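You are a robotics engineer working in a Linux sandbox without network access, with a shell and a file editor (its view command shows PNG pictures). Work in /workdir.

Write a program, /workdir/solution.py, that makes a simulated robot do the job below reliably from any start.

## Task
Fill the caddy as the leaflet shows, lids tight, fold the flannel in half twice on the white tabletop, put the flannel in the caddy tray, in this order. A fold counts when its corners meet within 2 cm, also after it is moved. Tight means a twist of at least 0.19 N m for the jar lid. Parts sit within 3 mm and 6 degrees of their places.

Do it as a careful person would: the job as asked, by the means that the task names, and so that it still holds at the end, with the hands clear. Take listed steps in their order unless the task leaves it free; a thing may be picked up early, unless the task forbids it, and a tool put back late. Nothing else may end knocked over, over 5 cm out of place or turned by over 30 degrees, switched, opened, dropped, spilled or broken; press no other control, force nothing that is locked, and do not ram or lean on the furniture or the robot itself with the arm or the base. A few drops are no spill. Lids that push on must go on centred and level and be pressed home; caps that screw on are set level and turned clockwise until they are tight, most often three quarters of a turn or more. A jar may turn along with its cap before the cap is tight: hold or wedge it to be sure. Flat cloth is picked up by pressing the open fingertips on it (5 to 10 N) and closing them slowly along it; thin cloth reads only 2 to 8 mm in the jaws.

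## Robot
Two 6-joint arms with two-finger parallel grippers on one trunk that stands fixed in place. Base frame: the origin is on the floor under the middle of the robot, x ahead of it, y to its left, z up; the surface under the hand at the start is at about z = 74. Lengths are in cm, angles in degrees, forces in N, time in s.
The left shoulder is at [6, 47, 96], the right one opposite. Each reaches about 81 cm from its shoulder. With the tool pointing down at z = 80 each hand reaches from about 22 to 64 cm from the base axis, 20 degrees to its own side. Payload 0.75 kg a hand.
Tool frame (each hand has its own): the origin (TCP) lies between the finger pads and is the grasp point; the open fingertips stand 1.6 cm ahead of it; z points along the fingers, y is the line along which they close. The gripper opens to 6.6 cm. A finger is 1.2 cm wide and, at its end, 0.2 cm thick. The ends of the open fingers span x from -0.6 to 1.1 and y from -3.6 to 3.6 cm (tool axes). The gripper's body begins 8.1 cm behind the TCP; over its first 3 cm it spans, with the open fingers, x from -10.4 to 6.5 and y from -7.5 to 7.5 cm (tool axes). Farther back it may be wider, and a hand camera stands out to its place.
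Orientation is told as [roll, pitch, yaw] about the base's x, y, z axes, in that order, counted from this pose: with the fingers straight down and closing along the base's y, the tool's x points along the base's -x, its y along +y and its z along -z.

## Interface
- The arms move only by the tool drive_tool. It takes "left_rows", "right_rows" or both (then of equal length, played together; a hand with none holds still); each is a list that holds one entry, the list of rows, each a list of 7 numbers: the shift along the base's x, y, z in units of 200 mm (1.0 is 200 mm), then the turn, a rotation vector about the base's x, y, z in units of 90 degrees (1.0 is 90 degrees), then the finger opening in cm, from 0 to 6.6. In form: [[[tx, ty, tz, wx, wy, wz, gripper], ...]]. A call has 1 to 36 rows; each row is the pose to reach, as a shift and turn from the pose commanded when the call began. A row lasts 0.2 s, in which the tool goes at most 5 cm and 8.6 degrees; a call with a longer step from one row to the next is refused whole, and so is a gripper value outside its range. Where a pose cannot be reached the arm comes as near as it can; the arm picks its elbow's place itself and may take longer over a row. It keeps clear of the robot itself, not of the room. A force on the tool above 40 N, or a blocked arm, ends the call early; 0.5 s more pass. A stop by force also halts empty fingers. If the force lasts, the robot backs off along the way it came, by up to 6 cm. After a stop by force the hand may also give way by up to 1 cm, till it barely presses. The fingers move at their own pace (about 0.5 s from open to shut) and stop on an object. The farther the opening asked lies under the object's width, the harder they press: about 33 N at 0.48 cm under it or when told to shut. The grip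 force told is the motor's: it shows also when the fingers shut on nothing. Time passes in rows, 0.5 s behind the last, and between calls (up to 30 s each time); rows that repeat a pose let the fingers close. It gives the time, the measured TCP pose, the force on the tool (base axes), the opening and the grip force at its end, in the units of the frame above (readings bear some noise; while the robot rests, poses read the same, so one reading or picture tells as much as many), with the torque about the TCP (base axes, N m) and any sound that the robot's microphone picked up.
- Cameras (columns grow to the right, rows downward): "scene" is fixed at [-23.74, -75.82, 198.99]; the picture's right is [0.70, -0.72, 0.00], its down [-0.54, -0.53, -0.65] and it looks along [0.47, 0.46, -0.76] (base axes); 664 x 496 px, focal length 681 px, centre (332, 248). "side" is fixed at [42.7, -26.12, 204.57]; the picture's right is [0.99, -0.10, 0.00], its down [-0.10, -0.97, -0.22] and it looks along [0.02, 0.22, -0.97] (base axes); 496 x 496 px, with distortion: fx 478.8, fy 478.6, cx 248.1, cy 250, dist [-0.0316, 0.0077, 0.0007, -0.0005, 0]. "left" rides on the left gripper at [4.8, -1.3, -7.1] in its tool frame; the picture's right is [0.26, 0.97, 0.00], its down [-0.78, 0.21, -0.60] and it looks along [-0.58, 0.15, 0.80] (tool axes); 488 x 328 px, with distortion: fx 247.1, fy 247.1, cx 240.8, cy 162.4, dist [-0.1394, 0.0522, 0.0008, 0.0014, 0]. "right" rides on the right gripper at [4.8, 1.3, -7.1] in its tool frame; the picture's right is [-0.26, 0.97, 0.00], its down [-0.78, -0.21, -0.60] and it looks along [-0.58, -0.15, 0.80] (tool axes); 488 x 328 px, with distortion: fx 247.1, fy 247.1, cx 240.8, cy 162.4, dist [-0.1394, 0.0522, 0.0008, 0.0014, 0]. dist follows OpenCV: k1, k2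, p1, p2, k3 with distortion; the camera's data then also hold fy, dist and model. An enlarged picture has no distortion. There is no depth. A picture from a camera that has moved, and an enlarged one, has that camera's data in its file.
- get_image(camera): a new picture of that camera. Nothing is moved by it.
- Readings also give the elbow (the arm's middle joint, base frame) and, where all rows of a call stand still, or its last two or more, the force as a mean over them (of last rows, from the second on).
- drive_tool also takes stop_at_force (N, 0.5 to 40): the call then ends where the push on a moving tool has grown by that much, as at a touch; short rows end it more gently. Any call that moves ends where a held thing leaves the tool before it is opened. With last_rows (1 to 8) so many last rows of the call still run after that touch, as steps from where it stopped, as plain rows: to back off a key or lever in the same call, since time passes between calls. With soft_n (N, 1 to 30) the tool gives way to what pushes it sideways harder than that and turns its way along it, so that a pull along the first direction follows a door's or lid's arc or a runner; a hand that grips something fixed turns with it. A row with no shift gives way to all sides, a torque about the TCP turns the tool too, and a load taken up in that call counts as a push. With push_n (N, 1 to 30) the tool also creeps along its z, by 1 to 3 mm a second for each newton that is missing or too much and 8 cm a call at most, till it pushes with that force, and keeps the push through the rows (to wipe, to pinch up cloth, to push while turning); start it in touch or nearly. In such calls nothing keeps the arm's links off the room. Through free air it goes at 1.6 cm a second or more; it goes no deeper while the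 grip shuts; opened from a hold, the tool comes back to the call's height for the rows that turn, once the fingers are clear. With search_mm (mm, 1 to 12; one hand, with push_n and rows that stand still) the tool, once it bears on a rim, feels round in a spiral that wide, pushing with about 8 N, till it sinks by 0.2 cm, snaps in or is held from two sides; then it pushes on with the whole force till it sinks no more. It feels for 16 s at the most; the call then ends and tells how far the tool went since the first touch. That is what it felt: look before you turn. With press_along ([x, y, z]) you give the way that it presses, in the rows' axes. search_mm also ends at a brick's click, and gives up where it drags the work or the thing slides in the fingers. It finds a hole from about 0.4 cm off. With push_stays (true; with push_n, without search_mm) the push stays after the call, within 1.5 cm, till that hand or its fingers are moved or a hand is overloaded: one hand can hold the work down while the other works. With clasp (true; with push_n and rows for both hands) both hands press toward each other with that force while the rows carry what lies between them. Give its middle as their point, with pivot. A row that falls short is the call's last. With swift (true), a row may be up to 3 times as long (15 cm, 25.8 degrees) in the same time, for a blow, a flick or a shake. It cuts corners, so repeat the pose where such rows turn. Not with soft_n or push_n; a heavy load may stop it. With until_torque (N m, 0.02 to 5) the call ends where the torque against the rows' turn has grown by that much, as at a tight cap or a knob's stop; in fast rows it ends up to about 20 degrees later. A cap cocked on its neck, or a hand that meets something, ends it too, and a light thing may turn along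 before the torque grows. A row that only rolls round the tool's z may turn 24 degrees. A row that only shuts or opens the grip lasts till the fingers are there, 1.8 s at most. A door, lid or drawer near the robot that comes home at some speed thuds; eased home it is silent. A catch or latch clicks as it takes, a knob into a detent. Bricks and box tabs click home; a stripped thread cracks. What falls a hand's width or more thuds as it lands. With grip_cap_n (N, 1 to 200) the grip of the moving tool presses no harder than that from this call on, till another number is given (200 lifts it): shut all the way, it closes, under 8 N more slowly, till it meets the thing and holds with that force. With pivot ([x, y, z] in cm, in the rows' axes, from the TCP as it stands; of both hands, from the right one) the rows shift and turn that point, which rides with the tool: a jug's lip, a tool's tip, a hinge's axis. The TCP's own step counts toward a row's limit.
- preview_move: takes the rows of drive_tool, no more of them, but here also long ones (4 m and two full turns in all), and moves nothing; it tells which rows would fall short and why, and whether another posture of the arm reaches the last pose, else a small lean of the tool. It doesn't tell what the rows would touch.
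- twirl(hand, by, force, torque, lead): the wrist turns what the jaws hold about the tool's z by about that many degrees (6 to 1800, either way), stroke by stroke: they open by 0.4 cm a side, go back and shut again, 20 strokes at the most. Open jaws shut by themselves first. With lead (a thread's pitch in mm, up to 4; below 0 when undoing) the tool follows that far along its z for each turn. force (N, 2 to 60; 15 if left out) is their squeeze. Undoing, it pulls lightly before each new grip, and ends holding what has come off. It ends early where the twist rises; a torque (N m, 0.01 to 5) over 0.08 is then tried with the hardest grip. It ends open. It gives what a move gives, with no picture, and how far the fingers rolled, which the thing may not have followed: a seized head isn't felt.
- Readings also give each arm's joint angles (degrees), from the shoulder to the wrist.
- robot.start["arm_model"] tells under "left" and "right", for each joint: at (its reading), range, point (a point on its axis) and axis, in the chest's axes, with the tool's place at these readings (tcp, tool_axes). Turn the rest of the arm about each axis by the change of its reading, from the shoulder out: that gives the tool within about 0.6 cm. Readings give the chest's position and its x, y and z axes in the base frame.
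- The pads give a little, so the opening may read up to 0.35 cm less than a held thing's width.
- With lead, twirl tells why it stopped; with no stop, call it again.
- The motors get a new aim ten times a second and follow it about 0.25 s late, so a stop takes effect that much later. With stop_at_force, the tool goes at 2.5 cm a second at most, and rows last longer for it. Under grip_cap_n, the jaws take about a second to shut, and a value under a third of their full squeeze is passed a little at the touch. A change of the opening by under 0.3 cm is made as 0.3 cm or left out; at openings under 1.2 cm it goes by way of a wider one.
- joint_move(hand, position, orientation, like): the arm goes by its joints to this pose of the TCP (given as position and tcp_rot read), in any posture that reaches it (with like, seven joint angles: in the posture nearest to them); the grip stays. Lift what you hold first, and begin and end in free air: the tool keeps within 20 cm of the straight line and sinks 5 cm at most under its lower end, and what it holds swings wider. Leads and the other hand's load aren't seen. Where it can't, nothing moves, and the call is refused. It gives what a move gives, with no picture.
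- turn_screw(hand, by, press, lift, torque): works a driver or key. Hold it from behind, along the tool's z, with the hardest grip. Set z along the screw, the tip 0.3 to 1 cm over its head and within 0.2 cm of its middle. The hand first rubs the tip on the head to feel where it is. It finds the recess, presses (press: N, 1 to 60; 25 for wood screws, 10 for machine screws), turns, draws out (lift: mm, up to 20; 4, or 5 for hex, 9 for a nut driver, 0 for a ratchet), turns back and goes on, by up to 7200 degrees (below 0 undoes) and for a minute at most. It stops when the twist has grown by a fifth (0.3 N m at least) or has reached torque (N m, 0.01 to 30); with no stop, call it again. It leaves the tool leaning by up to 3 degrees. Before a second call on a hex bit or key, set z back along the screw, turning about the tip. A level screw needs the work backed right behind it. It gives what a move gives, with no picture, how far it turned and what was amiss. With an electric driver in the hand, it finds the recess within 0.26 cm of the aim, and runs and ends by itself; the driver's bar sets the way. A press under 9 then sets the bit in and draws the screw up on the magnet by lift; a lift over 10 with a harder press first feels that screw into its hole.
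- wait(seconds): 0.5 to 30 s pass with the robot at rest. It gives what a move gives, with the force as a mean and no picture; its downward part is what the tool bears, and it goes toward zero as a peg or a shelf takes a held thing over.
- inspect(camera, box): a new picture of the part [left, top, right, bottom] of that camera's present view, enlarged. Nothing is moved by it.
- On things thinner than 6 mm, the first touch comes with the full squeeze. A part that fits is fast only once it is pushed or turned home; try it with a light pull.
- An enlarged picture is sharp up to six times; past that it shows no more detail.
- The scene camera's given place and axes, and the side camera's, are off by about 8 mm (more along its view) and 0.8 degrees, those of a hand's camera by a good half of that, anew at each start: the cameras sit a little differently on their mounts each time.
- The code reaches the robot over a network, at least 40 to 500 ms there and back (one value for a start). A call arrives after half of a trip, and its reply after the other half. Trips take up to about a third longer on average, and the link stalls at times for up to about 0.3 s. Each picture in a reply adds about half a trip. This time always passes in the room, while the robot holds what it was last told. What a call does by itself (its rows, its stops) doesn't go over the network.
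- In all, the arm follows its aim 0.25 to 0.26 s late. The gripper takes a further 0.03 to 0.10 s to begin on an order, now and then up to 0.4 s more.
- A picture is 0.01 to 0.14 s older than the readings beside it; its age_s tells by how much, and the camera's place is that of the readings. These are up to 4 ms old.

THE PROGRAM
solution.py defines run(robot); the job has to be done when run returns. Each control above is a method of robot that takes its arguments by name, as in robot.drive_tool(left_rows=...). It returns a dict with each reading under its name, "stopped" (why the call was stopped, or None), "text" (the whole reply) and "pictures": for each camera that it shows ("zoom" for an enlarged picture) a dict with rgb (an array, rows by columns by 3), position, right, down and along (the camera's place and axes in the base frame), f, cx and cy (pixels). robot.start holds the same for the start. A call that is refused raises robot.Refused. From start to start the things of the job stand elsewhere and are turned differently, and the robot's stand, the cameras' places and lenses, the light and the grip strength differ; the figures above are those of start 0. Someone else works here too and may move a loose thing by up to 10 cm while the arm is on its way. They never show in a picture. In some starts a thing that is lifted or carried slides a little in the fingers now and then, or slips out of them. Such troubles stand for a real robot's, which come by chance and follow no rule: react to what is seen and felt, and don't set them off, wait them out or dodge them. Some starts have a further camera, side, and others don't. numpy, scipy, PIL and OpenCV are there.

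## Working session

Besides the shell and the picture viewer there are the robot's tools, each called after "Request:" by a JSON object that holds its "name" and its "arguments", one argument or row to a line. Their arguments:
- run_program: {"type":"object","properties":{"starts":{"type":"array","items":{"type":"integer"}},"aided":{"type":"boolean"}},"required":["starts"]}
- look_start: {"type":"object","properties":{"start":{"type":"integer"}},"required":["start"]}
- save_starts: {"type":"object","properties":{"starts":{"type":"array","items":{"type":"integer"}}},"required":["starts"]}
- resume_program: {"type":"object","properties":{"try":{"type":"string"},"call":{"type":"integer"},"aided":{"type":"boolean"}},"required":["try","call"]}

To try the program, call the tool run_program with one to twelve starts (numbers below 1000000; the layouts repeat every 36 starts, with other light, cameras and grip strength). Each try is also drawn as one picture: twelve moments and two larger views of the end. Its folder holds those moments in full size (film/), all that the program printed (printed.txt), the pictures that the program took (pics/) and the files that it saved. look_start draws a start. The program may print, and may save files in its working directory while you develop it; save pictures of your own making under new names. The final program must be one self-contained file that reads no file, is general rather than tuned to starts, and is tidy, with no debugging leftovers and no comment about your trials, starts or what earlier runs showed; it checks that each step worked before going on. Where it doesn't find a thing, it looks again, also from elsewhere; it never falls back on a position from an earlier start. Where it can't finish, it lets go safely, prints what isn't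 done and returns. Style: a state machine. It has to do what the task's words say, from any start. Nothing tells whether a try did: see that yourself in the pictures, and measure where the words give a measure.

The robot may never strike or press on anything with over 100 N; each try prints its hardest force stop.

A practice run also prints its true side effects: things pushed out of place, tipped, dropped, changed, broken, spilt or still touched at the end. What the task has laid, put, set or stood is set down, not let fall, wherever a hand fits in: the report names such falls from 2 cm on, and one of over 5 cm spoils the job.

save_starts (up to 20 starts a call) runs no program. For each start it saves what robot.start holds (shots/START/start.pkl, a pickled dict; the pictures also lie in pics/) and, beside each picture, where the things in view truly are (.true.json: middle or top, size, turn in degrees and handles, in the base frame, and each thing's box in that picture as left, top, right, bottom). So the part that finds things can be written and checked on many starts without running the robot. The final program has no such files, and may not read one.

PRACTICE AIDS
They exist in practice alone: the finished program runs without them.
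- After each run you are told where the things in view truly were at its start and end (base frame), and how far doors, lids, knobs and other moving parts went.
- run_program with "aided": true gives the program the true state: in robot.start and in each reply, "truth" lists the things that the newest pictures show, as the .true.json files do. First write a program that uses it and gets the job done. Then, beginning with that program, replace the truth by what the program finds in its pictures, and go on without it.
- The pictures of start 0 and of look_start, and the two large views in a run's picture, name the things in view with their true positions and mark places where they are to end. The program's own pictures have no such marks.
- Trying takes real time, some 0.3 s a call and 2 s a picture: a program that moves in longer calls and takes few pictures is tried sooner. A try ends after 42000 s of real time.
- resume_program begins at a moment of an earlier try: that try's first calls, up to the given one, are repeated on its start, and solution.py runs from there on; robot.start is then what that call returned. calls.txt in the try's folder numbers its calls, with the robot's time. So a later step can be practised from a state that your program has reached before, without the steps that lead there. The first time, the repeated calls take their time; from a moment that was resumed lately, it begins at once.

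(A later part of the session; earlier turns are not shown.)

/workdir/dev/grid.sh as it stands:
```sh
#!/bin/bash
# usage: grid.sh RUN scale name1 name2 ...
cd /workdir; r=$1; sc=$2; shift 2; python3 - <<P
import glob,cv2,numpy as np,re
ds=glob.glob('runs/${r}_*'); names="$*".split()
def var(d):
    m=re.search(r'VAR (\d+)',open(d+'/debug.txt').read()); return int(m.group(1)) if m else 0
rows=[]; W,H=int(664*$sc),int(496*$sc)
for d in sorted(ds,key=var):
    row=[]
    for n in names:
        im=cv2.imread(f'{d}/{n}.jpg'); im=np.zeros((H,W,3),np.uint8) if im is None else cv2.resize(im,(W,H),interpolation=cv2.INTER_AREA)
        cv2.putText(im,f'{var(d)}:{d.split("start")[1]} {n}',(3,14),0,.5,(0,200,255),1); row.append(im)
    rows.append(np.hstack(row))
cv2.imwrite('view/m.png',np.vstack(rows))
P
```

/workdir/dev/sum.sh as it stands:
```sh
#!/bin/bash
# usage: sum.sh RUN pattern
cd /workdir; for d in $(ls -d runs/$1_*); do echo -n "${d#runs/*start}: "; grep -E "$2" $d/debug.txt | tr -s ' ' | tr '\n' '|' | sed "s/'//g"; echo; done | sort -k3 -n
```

```bash
cd /workdir; dev/sum.sh 044 'VAR|STOP|FOLD2|CARRY|Trouble|Error'; dev/grid.sh 044 0.36 t1 t0 r0 t3 t4 c0 c2 c4
```

```text
213: VAR 0|FOLD2 push [-0.4 0.7 0.7 -0.4] L0.34 [0.2 0.6 0.9 0.2] [-0.8 1.6 1.8 -0.9] R0.36 [-10.2 -10.7 -8. -9. ] laid -0.5/0.8 -0.9/0.2 0.7/3.6 s3.84 open -0.4/1.0 -0.9/0.3 0.8/3.6 s3.80 END -0.4/1.0 -0.9/0.3 0.8/3.6 s3.80|CARRY L0.43 grip -0.5/0.8 -0.7/0.8 0.8/4.0 s4.11 up -0.3/1.0 -0.5/1.2 1.6/3.6 s4.00 R0.29 bit -0.7/0.6 -0.6/1.7 1.1/7.3 s7.40 [-7.4 -7.2 -5.8 -6.8] END -0.6/2.1 -1.2/1.3 0.1/4.7 s4.75|
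141: VAR 1|FOLD2 push [-0.9 1.4 1.4 -0.8] L0.31 [-0.6 1.3 1.5 -0.2] [-2.2 3.1 3.2 -1.8] R0.31 [-7.5 -7.5 -4.7 -4. ] laid -2.6/0.2 -2.4/0.6 -2.8/0.3 s2.83 open -2.5/0.2 -2.4/0.6 -2.8/0.4 s2.88 END -2.5/0.2 -2.3/0.6 -2.8/0.4 s2.88|CARRY L0.00 W0.00 grip -2.6/0.3 -2.5/1.0 -3.0/1.0 s3.17 up -2.6/0.3 -2.5/1.0 -3.0/1.0 s3.17 R0.00 bit -2.6/0.3 -2.5/1.0 -3.0/1.0 s3.17 [-14.2 -14.2 -13.8 -13.7] END -0.3/2.6 0.4/2.6 0.4/3.1 s3.17|
177: VAR 2|FOLD2 L0.50 [0.2 0.3 0.2 0.1] [-0.1 2.1 2.2 -0.1] R0.67 [ -6.6 -7.2 -10.6 -9.3] laid -2.0/-0.3 3.1/3.9 2.0/3.5 s6.60 open -2.0/-0.3 3.1/3.9 2.1/3.4 s6.60 END -2.0/-0.3 3.1/3.9 2.1/3.4 s6.60|CARRY L0.00 W0.04 grip -2.0/-0.3 3.2/4.0 2.1/3.3 s6.69 up -2.0/-0.3 3.1/3.9 2.1/3.3 s6.60 R0.00 bit -2.0/-0.3 3.1/3.9 2.1/3.3 s6.60 [-13.9 -13.7 -13.9 -13.6] END -0.7/1.9 4.5/-2.2 3.7/-1.3 s6.60|
69: VAR 3|FOLD2 push [-0.6 1. 1. -0.5] L0.32 [-0.1 0.8 0.9 -0.5] [-1.9 2.2 2.3 -2.2] R0.32 [-7.7 -8.1 -5. -4.5] laid -0.4/0.7 -1.9/1.1 -1.9/1.2 s2.28 open -0.4/0.8 -2.0/1.1 -2.2/1.2 s2.57 END -0.4/0.8 -2.0/1.1 -2.2/1.1 s2.51|CARRY L0.30 grip -0.5/0.6 -2.0/0.9 -2.3/1.0 s2.54 up -0.4/0.6 -1.9/1.3 -2.0/1.4 s2.55 R0.80 bit -0.5/0.2 -1.8/1.0 -2.3/0.9 s2.60 [-7.2 -7. -4.6 -3.1] END 0.2/0.3 -2.0/1.3 -3.1/1.3 s3.55|
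33: VAR 4|FOLD2 push [-0.6 1.3 1.4 -0.7] L0.78 [-0.5 1.4 1.4 -0.5] [-1.3 2.1 2.1 -1.5] R0.29 [-7.2 -8.2 -7.8 -6.6] laid -2.4/-1.0 -0.0/0.1 -1.2/1.3 s2.63 open -2.3/-1.1 0.0/0.0 -1.2/1.2 s2.57 END -2.3/-1.1 0.0/0.0 -1.1/1.2 s2.63|CARRY L0.31 grip -2.2/-1.0 0.1/0.1 -1.1/1.3 s2.57 up -2.4/-0.5 0.1/0.1 -0.8/1.1 s2.53 R0.55 bit -2.2/-1.3 0.3/0.1 -0.8/1.5 s3.19 [-4.9 -7.4 -7.4 -6.1] END -2.1/-1.0 0.1/0.0 -1.0/1.5 s2.73|
105: VAR 5|FOLD2 L0.31 [-0.1 0.5 0.4 0.1] [-2. 1.9 1.8 -1.6] R0.31 [-7.1 -7.3 -6.2 -6.4] laid -0.4/-0.3 -0.9/1.2 -0.7/1.0 s1.61 open -0.4/-0.2 -1.0/1.2 -0.8/1.1 s1.68 END -0.4/-0.2 -0.9/1.2 -0.7/1.1 s1.59|CARRY L0.39 grip -0.5/-0.3 -0.7/1.8 -0.6/1.9 s2.51 up -0.5/-0.2 -0.4/2.1 -0.2/2.1 s2.33 R0.31 bit -0.6/-0.3 -0.8/1.9 -0.8/1.9 s2.34 [-7.3 -7.5 -6.1 -5.7] END -0.3/-0.3 -0.8/2.2 -0.8/2.3 s2.68|
```

View /workdir/view/m.png

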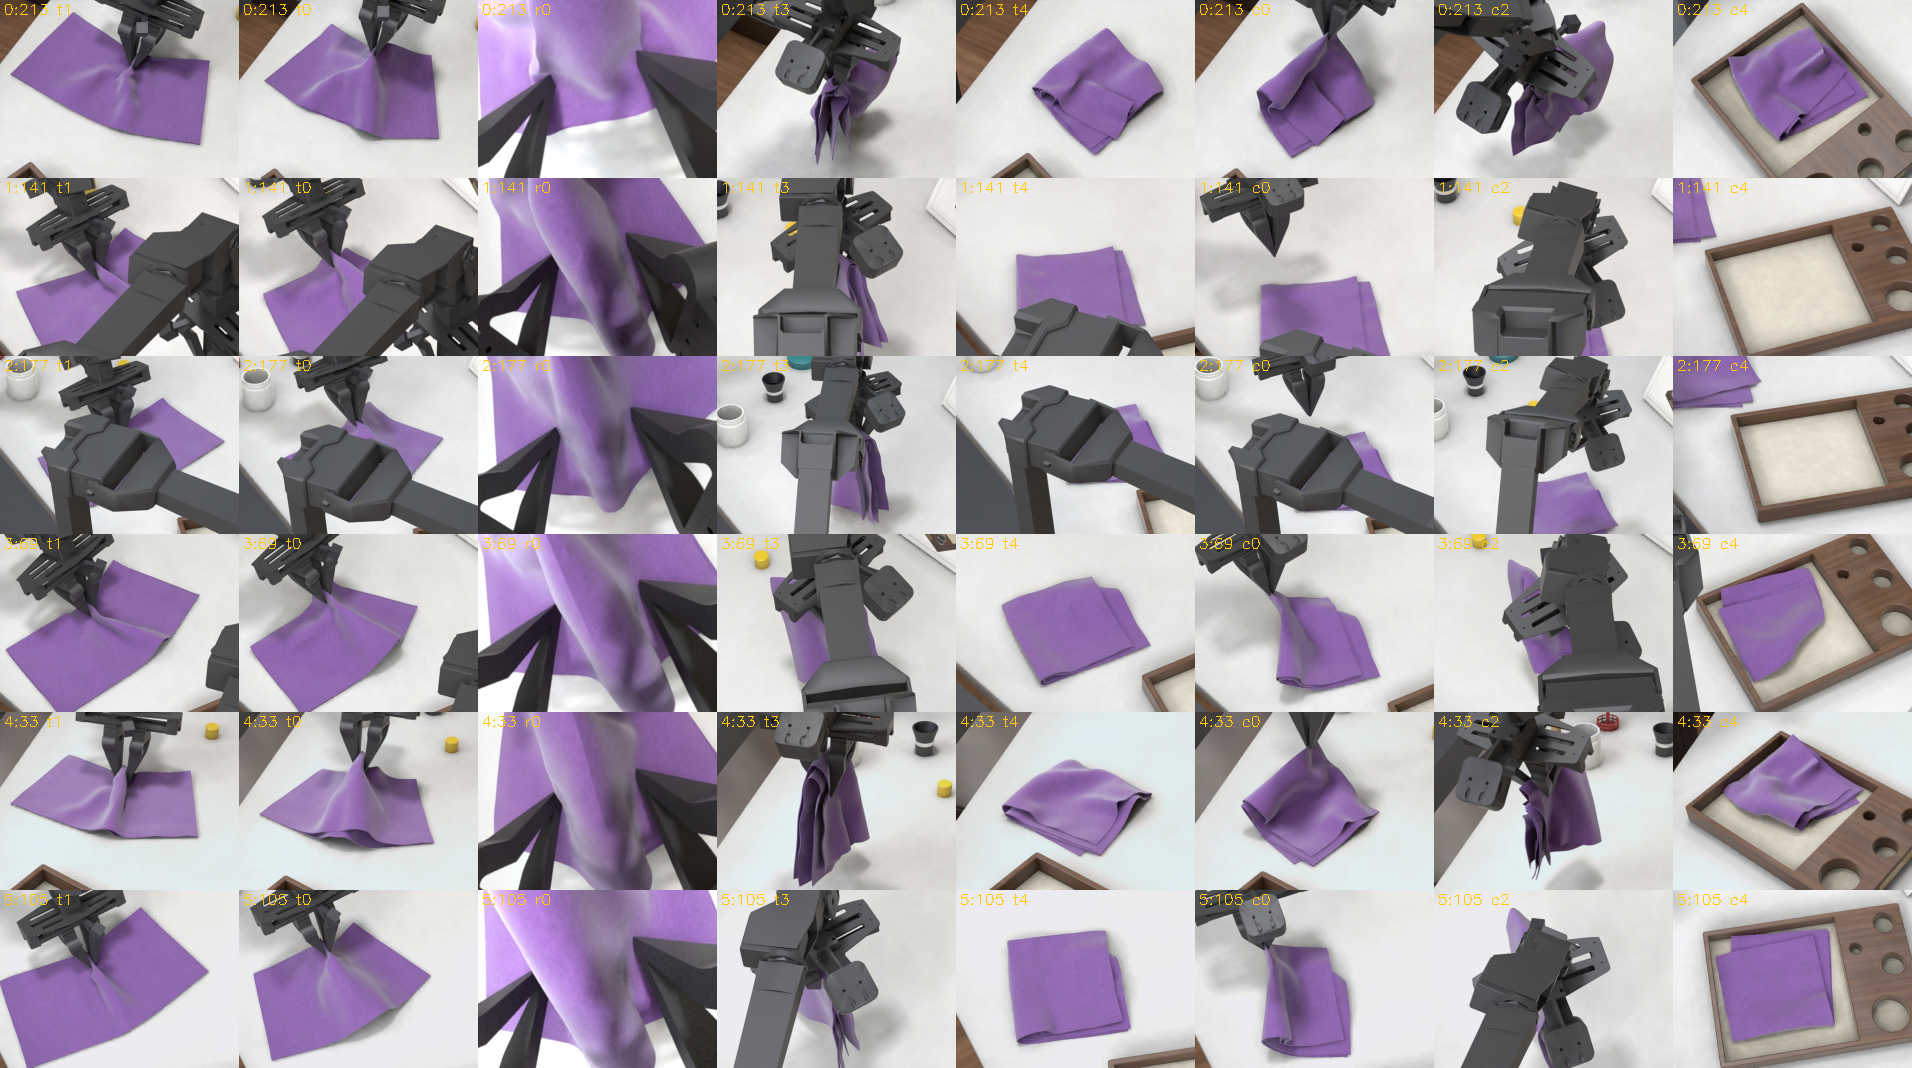

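```bash
cd /workdir
wc -l src/*.py dev/*.py
```

```text
    15 src/00_head.py
    92 src/10_geometry.py
    48 src/15_kinematics.py
   205 src/20_arm.py
   199 src/30_view.py
   101 src/35_caddy.py
   121 src/40_eyes.py
    27 dev/calib0.py
    76 dev/cl0.py
   206 dev/cl1.py
   137 dev/cl2.py
    98 dev/cl3.py
    51 dev/cl4.py
    52 dev/cl5.py
    42 dev/cl6.py
    35 dev/cl7.py
    42 dev/cl8.py
    33 dev/common.py
    35 dev/dry.py
    22 dev/exp1.py
    38 dev/exp10.py
    26 dev/exp11.py
    14 dev/exp12.py
    14 dev/exp13.py
     7 dev/exp14.py
     7 dev/exp15.py
    13 dev/exp16.py
    17 dev/exp17.py
     5 dev/exp18.py
     5 dev/exp19.py
    21 dev/exp2.py
     6 dev/exp20.py
     4 dev/exp21.py
    14 dev/exp22.py
    18 dev/exp23.py
     4 dev/exp24.py
     4 dev/exp25.py
     4 dev/exp26.py
     4 dev/exp27.py
     4 dev/exp28.py
     4 dev/exp29.py
    28 dev/exp3.py
     4 dev/exp30.py
    22 dev/exp4.py
    17 dev/exp5.py
    23 dev/exp6.py
    36 dev/exp7.py
    25 dev/exp8.py
    23 dev/exp9.py
    19 dev/exp_base.py
    32 dev/harness.py
    43 dev/kin0.py
     5 dev/lib.py
    38 dev/mock.py
    18 dev/mont.py
    93 dev/pnp0.py
    18 dev/rect.py
    13 dev/t1.py
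    12 dev/t2.py
    25 dev/t3.py
    34 dev/t4.py
    10 dev/t5.py
     9 dev/t6.py
    17 dev/t7.py
    18 dev/t8.py
     6 dev/tail.py
  2458 total
```

```bash
cd /workdir && cat src/00_head.py src/10_geometry.py src/15_kinematics.py src/20_arm.py
```

```text
"""Fill the care caddy, fold the flannel twice and lay it in the caddy's tray."""

import math
from collections import namedtuple

import cv2
import numpy as np
from scipy.optimize import least_squares
from scipy.spatial.transform import Rotation

TABLE_Z = 74.0


class Trouble(Exception):
    """A step did not work."""
# ---------------------------------------------------------------- geometry

UP = np.array([0.0, 0.0, 1.0])
HAND_DOWN = np.diag([-1.0, 1.0, -1.0])


def frame(rotation=None, origin=(0.0, 0.0, 0.0)):
    pose = np.eye(4)
    pose[:3, 3] = origin
    if rotation is not None:
        pose[:3, :3] = rotation
    return pose


def turn(vector):
    """Rotation matrix of a rotation vector in radians."""
    return cv2.Rodrigues(np.asarray(vector, float))[0]


def turn_of(rotation):
    return Rotation.from_matrix(rotation).as_rotvec()


def rot_x(angle):
    c, s = math.cos(angle), math.sin(angle)
    return np.array([[1, 0, 0], [0, c, -s], [0, s, c]])


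def rot_y(angle):
    c, s = math.cos(angle), math.sin(angle)
    return np.array([[c, 0, s], [0, 1, 0], [-s, 0, c]])


def rot_z(angle):
    c, s = math.cos(angle), math.sin(angle)
    return np.array([[c, -s, 0], [s, c, 0], [0, 0, 1]])


def nudge(step):
    """Pose made of a shift (cm) and a rotation vector (degrees)."""
    return frame(turn(np.radians(step[3:6])), step[:3])


def shifted(pose, by):
    return frame(pose[:3, :3], pose[:3, 3] + by)


def inverse(pose):
    return frame(pose[:3, :3].T, -pose[:3, :3].T @ pose[:3, 3])


def carry(pose, points):
    return np.asarray(points, float) @ pose[:3, :3].T + pose[:3, 3]


def length(vector):
    return np.linalg.norm(vector, axis=-1)


def unit(vector):
    return vector / np.maximum(length(vector), 1e-9)[..., None]


def heading(vector):
    return math.atan2(vector[1], vector[0])


def toward(angle):
    return np.array([math.cos(angle), math.sin(angle), 0.0])


def at_height(point, z):
    return np.array([point[0], point[1], z], float)


def wrap(angle):
    return (angle + math.pi) % (2 * math.pi) - math.pi


def angle_between(a, b):
    return math.degrees(math.acos(np.clip(np.dot(unit(a), unit(b)), -1, 1)))


def swing(a, b):
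    """Rotation vector of the shortest turn from direction a to direction b."""
    return unit(np.cross(a, b)) * math.radians(angle_between(a, b))


def hand_rotation(yaw, lean=0.0, lean_heading=None):
    """Fingers down, turned by yaw, then tipped by lean toward lean_heading."""
    way = toward(yaw if lean_heading is None else lean_heading)
    return turn(np.cross(way, UP) * lean) @ rot_z(yaw) @ HAND_DOWN
class Kinematics:
    """A six-joint arm: waist, shoulder, elbow and a roll-pitch-roll wrist."""

    FLANGE = np.array([[0.0, 0.0, 1.0], [0.0, 1.0, 0.0], [-1.0, 0.0, 0.0]])

    def __init__(self, model, chest):
        points = np.array(model["point"])
        self.shoulder = points[1] + chest
        upper = points[3] - points[1]
        self.upper = length(upper)
        self.bend = math.atan2(length(upper[:2]), upper[2]) - math.radians(model["at"][1])
        self.fore = length(points[5] - points[3])
        self.hand = length(np.array(model["tcp"]) - points[5])
        limits = np.radians(np.delete(model["range"], 2, axis=0))
        self.low, self.high = limits[:, 0], limits[:, 1]

    def chain(self, q):
        """The tool's pose, the joints' axes and a point on each axis."""
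        waist = rot_z(q[0])
        elbow = self.shoulder + waist @ rot_y(q[1] + self.bend)[:, 2] * self.upper
        forearm = waist @ rot_y(q[1] + q[2] - math.pi / 2)
        wrist = elbow + forearm[:, 0] * self.fore
        hand = forearm @ rot_x(q[3]) @ rot_y(q[4])
        pose = frame(hand @ rot_x(q[5]) @ self.FLANGE, wrist + hand[:, 0] * self.hand)
        axes = np.array([UP, waist[:, 1], waist[:, 1], forearm[:, 0], hand[:, 1], hand[:, 0]])
        return pose, axes, np.array([self.shoulder, self.shoulder, elbow, wrist, wrist, wrist])

    def forward(self, q):
        return self.chain(q)[0]

    def backward(self, pose):
        """Elbow-up joint angles; a pose out of reach gives a stretched arm."""
        wrist = pose[:3, 3] - pose[:3, 2] * self.hand - self.shoulder
        span = min(length(wrist), self.upper + self.fore - 1e-6)
        rise = math.atan2(length(wrist[:2]), wrist[2])
        a, b = self.upper, self.fore
        at_shoulder = math.acos(np.clip((a * a + span * span - b * b) / (2 * a * span), -1, 1))
        at_elbow = math.acos(np.clip((span * span - a * a - b * b) / (2 * a * b), -1, 1))
        q = [heading(wrist), rise - at_shoulder - self.bend, at_elbow + self.bend]
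        w = (rot_z(q[0]) @ rot_y(q[1] + q[2] - math.pi / 2)).T @ pose[:3, :3] @ self.FLANGE.T
        return np.array(q + [math.atan2(w[1, 0], -w[2, 0]), math.acos(np.clip(w[0, 0], -1, 1)),
                             math.atan2(w[0, 1], w[0, 2])])

    def torques(self, q, force, point=None):
        """Joint torques (N m) from a force (N) at a point of the hand."""
        pose, axes, pivots = self.chain(q)
        point = pose[:3, 3] if point is None else point
        return (axes * np.cross((point - pivots) / 100, force)).sum(1)
class Arm:
    """One arm: where it truly is, and which commands take it to a pose.

    The joints read off by constant angles (zero) and the camera sits a little
    off its given place (mount); both are found by calibration. Each joint also
    rests beside its command, by its sag under gravity and by its friction.
    """

    OPEN = 6.6
    SAG = np.radians([0.0, 0.14, 0.11, 0.42, 0.40, 0.0])
    FRICTION = np.radians([0.14, 0.19, 0.10, 0.15, 0.18, 0.16])
    LOAD_FRICTION = np.radians([0.0, 0.08, 0.08, 0.0, 0.0, 0.0])

    def __init__(self, side, start):
        self.side = side
        self.kin = Kinematics(start["arm_model"][side], np.array(start["chest position"]))
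        self.read(start)
        self.zero = np.zeros(6)
        self.given_mount = inverse(self.kin.forward(self.q)) @ given_pose(start["pictures"][side])
        self.mount = self.given_mount
        self.lag = self.slack(self.q)[0]
        self.grip = self.OPEN

    def read(self, reply):
        side = self.side
        turned = Rotation.from_euler("xyz", reply[side + "_tcp_rot"], degrees=True).as_matrix()
        self.q = self.kin.backward(frame(turned @ HAND_DOWN, reply[side + "_position"]))
        self.width = reply[side + "_grip_width"]
        self.force = np.array(reply.get(side + "_mean force") or reply[side + "_contact_force"])

    @property
    def pose(self):
        return self.pose_at(self.q)

    @property
    def place(self):
        return self.pose[:3, 3]

    def pose_at(self, q):
        return self.kin.forward(q + self.zero)

    def joints_for(self, pose):
        return self.kin.backward(pose) - self.zero

    def reaches(self, pose, elbow=32.0):
        """Whether the pose is in reach, clear of joint limits and of a stretched elbow."""
        q = self.joints_for(pose)
        margin = np.radians([5, 3, 3, 95, 4, 6])
        return bool(np.all(q > self.kin.low + margin) and np.all(q < self.kin.high - margin)
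                    and math.radians(elbow) < q[2] < math.radians(152) and q[4] > 0.25)

    def bearing(self, point):
        return heading(point - self.kin.shoulder)

    def slack(self, q):
        """Middle and half width of the band in which a command moves no joint."""
        pose, axes, pivots = self.kin.chain(q)
        weights = ((7.8, (pivots[1] + pivots[2]) / 2, 2), (7.8, (pivots[2] + pivots[3]) / 2, 3),
                   (8.8, pivots[4] + 9.0 * pose[:3, 2] - 1.5 * pose[:3, 0], 6))
        load = np.zeros(6)
        for weight, point, joints in weights:
            load[:joints] += (axes * np.cross((point - pivots) / 100, -weight * UP)).sum(1)[:joints]
        return -self.SAG * load, self.FRICTION + self.LOAD_FRICTION * np.abs(load)

    def line(self, goal, pace, start=None, least=2):
        """Joint angles, one set a row, along a straight line with a soft start and end."""
        q0 = self.q if start is None else start
        q1, begin = self.joints_for(goal), self.pose_at(q0)
        shift = goal[:3, 3] - begin[:3, 3]
        tip = swing(begin[:3, 2], goal[:3, 2])
        turning = math.degrees(length(tip) + abs(q1[5] - q0[5]) / 2)
        count = max(least, math.ceil(1.3 * max(length(shift) / pace, turning / min(7.0, 3 * pace))))
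        steps = np.minimum(np.minimum(np.arange(1, count + 1), np.arange(count, 0, -1)),
                           max(1.0, count / 4))
        path = []
        for part in np.cumsum(steps) / steps.sum():
            pose = frame(turn(tip * part) @ begin[:3, :3], begin[:3, 3] + shift * part)
            path.append(np.append(self.joints_for(pose)[:5], q0[5] + (q1[5] - q0[5]) * part))
        return path

    def route(self, goals, pace):
        path = []
        for goal in goals:
            path += self.line(goal, pace, path[-1] if path else None)
        return path

    def commands(self, path):
        """Joint commands that make the joints follow the path despite sag and friction."""
        middle, half = self.slack(self.q)
        side = np.clip((self.lag - middle) / half, -1, 1)
        result, before = [], self.q
        for q in path:
            side = np.clip(side + (q - before) / math.radians(0.04), -1, 1)
            middle, half = self.slack(q)
            result.append(q + middle + half * side)
            before = q
        return result

    def relax(self, gain):
        """In free air the lag lies within the slack: draw the estimate toward it."""
        middle, half = self.slack(self.q)
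        self.lag += gain * (np.clip(self.lag, middle - half, middle + half) - self.lag)


class Rig:
    """Both arms, and the calls that move them."""

    def __init__(self, robot):
        self.robot = robot
        self.left = Arm("left", robot.start)
        self.right = Arm("right", robot.start)
        self.arms = (self.left, self.right)

    def other(self, arm):
        return self.right if arm is self.left else self.left

    def call(self, name, **arguments):
        aims = [arm.q + arm.lag for arm in self.arms]
        reply = getattr(self.robot, name)(**arguments)
        for arm, aim in zip(self.arms, aims):
            arm.read(reply)
            arm.lag = aim - arm.q
        return reply

    def play(self, commands, grips=None, **options):
        """Send joint commands ({arm: one a row}); returns why the arms stopped early, or None."""
        arms = list(commands)
        count = max(len(commands[arm]) for arm in arms)
        tracks = {}
        for arm in arms:
            grip = np.atleast_1d((grips or {}).get(arm, arm.grip))
            tracks[arm] = np.array([np.append(commands[arm][min(k, len(commands[arm]) - 1)],
                                              grip[min(k, len(grip) - 1)]) for k in range(count)])
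        tracks = self.subdivide(tracks)
        while len(tracks[arms[0]]):
            rows = {arm: self.rows(arm, tracks[arm][:36]) for arm in arms}
            count = min(len(some) for some in rows.values())
            reply = self.call("drive_tool", **{arm.side + "_rows": [rows[arm][:count]] for arm in arms},
                              **options)
            for arm in arms:
                arm.grip = float(tracks[arm][count - 1, 6])
                arm.lag = tracks[arm][count - 1, :6] - arm.q
                tracks[arm] = tracks[arm][count:]
            if reply["stopped"]:
                for arm in arms:
                    arm.lag = np.zeros(6)
                return reply["stopped"]
            if "out of reach" in reply["text"]:
                for arm in arms:
                    arm.lag = arm.slack(arm.q)[0]
                return "a hand is out of reach"
        return None

    @staticmethod
    def subdivide(tracks):
        """Put in rows wherever a step would be longer than the robot takes."""
        last = {arm: np.append(arm.q + arm.lag, tracks[arm][0, 6]) for arm in tracks}
        result = {arm: [] for arm in tracks}
        for rows in zip(*tracks.values()):
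            need = 1
            for arm, row in zip(tracks, rows):
                step = inverse(arm.kin.forward(last[arm])) @ arm.kin.forward(row)
                need = max(need, math.ceil(length(step[:3, 3]) / 4.6),
                           math.ceil(math.degrees(length(turn_of(step[:3, :3]))) / 8.0))
            for arm, row in zip(tracks, rows):
                result[arm] += list(np.linspace(last[arm], row, need + 1)[1:])
                last[arm] = row
        return {arm: np.array(rows) for arm, rows in result.items()}

    @staticmethod
    def rows(arm, track):
        """The track's first rows, as far as they stay within a half turn."""
        base, rows = arm.kin.forward(arm.q + arm.lag), []
        for row in track:
            pose = arm.kin.forward(row)
            turned = np.degrees(turn_of(pose[:3, :3] @ base[:3, :3].T))
            if length(turned) > 170:
                break
            rows.append([float(v) for v in (*(pose[:3, 3] - base[:3, 3]) / 20, *turned / 90,
                                            np.clip(row[6], 0, Arm.OPEN))])
        return rows

    def follow(self, paths, grips=None, touching=False, **options):
        """Run joint paths ({arm: path}); a stop is a trouble."""
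        stop = self.play({arm: arm.commands(path) for arm, path in paths.items()}, grips, **options)
        if stop:
            raise Trouble(stop)
        if not touching:
            for arm in paths:
                arm.relax(0.6)

    def move(self, arm, *goals, pace=3.5, grip=None, touching=False):
        self.follow({arm: arm.route(goals, pace)}, None if grip is None else {arm: grip}, touching)

    def settle(self, arm, goal, tip=0.0, within=0.05, tries=6):
        """Correct the hand until the point that far ahead of the TCP is on its goal."""
        for attempt in range(tries + 1):
            miss = carry(goal, tip * UP) - carry(arm.pose, tip * UP)
            if (length(miss[:2]) < within and abs(miss[2]) < 3 * within) or attempt == tries:
                return length(miss[:2])
            self.follow({arm: arm.line(goal, 1.0, least=3)})

    def set_grip(self, arm, width, rows=2, **options):
        widths = np.linspace(arm.grip, width, rows + 1)[1:] if rows > 2 else width
        return self.play({arm: [arm.q + arm.lag] * rows}, {arm: widths}, **options)
```

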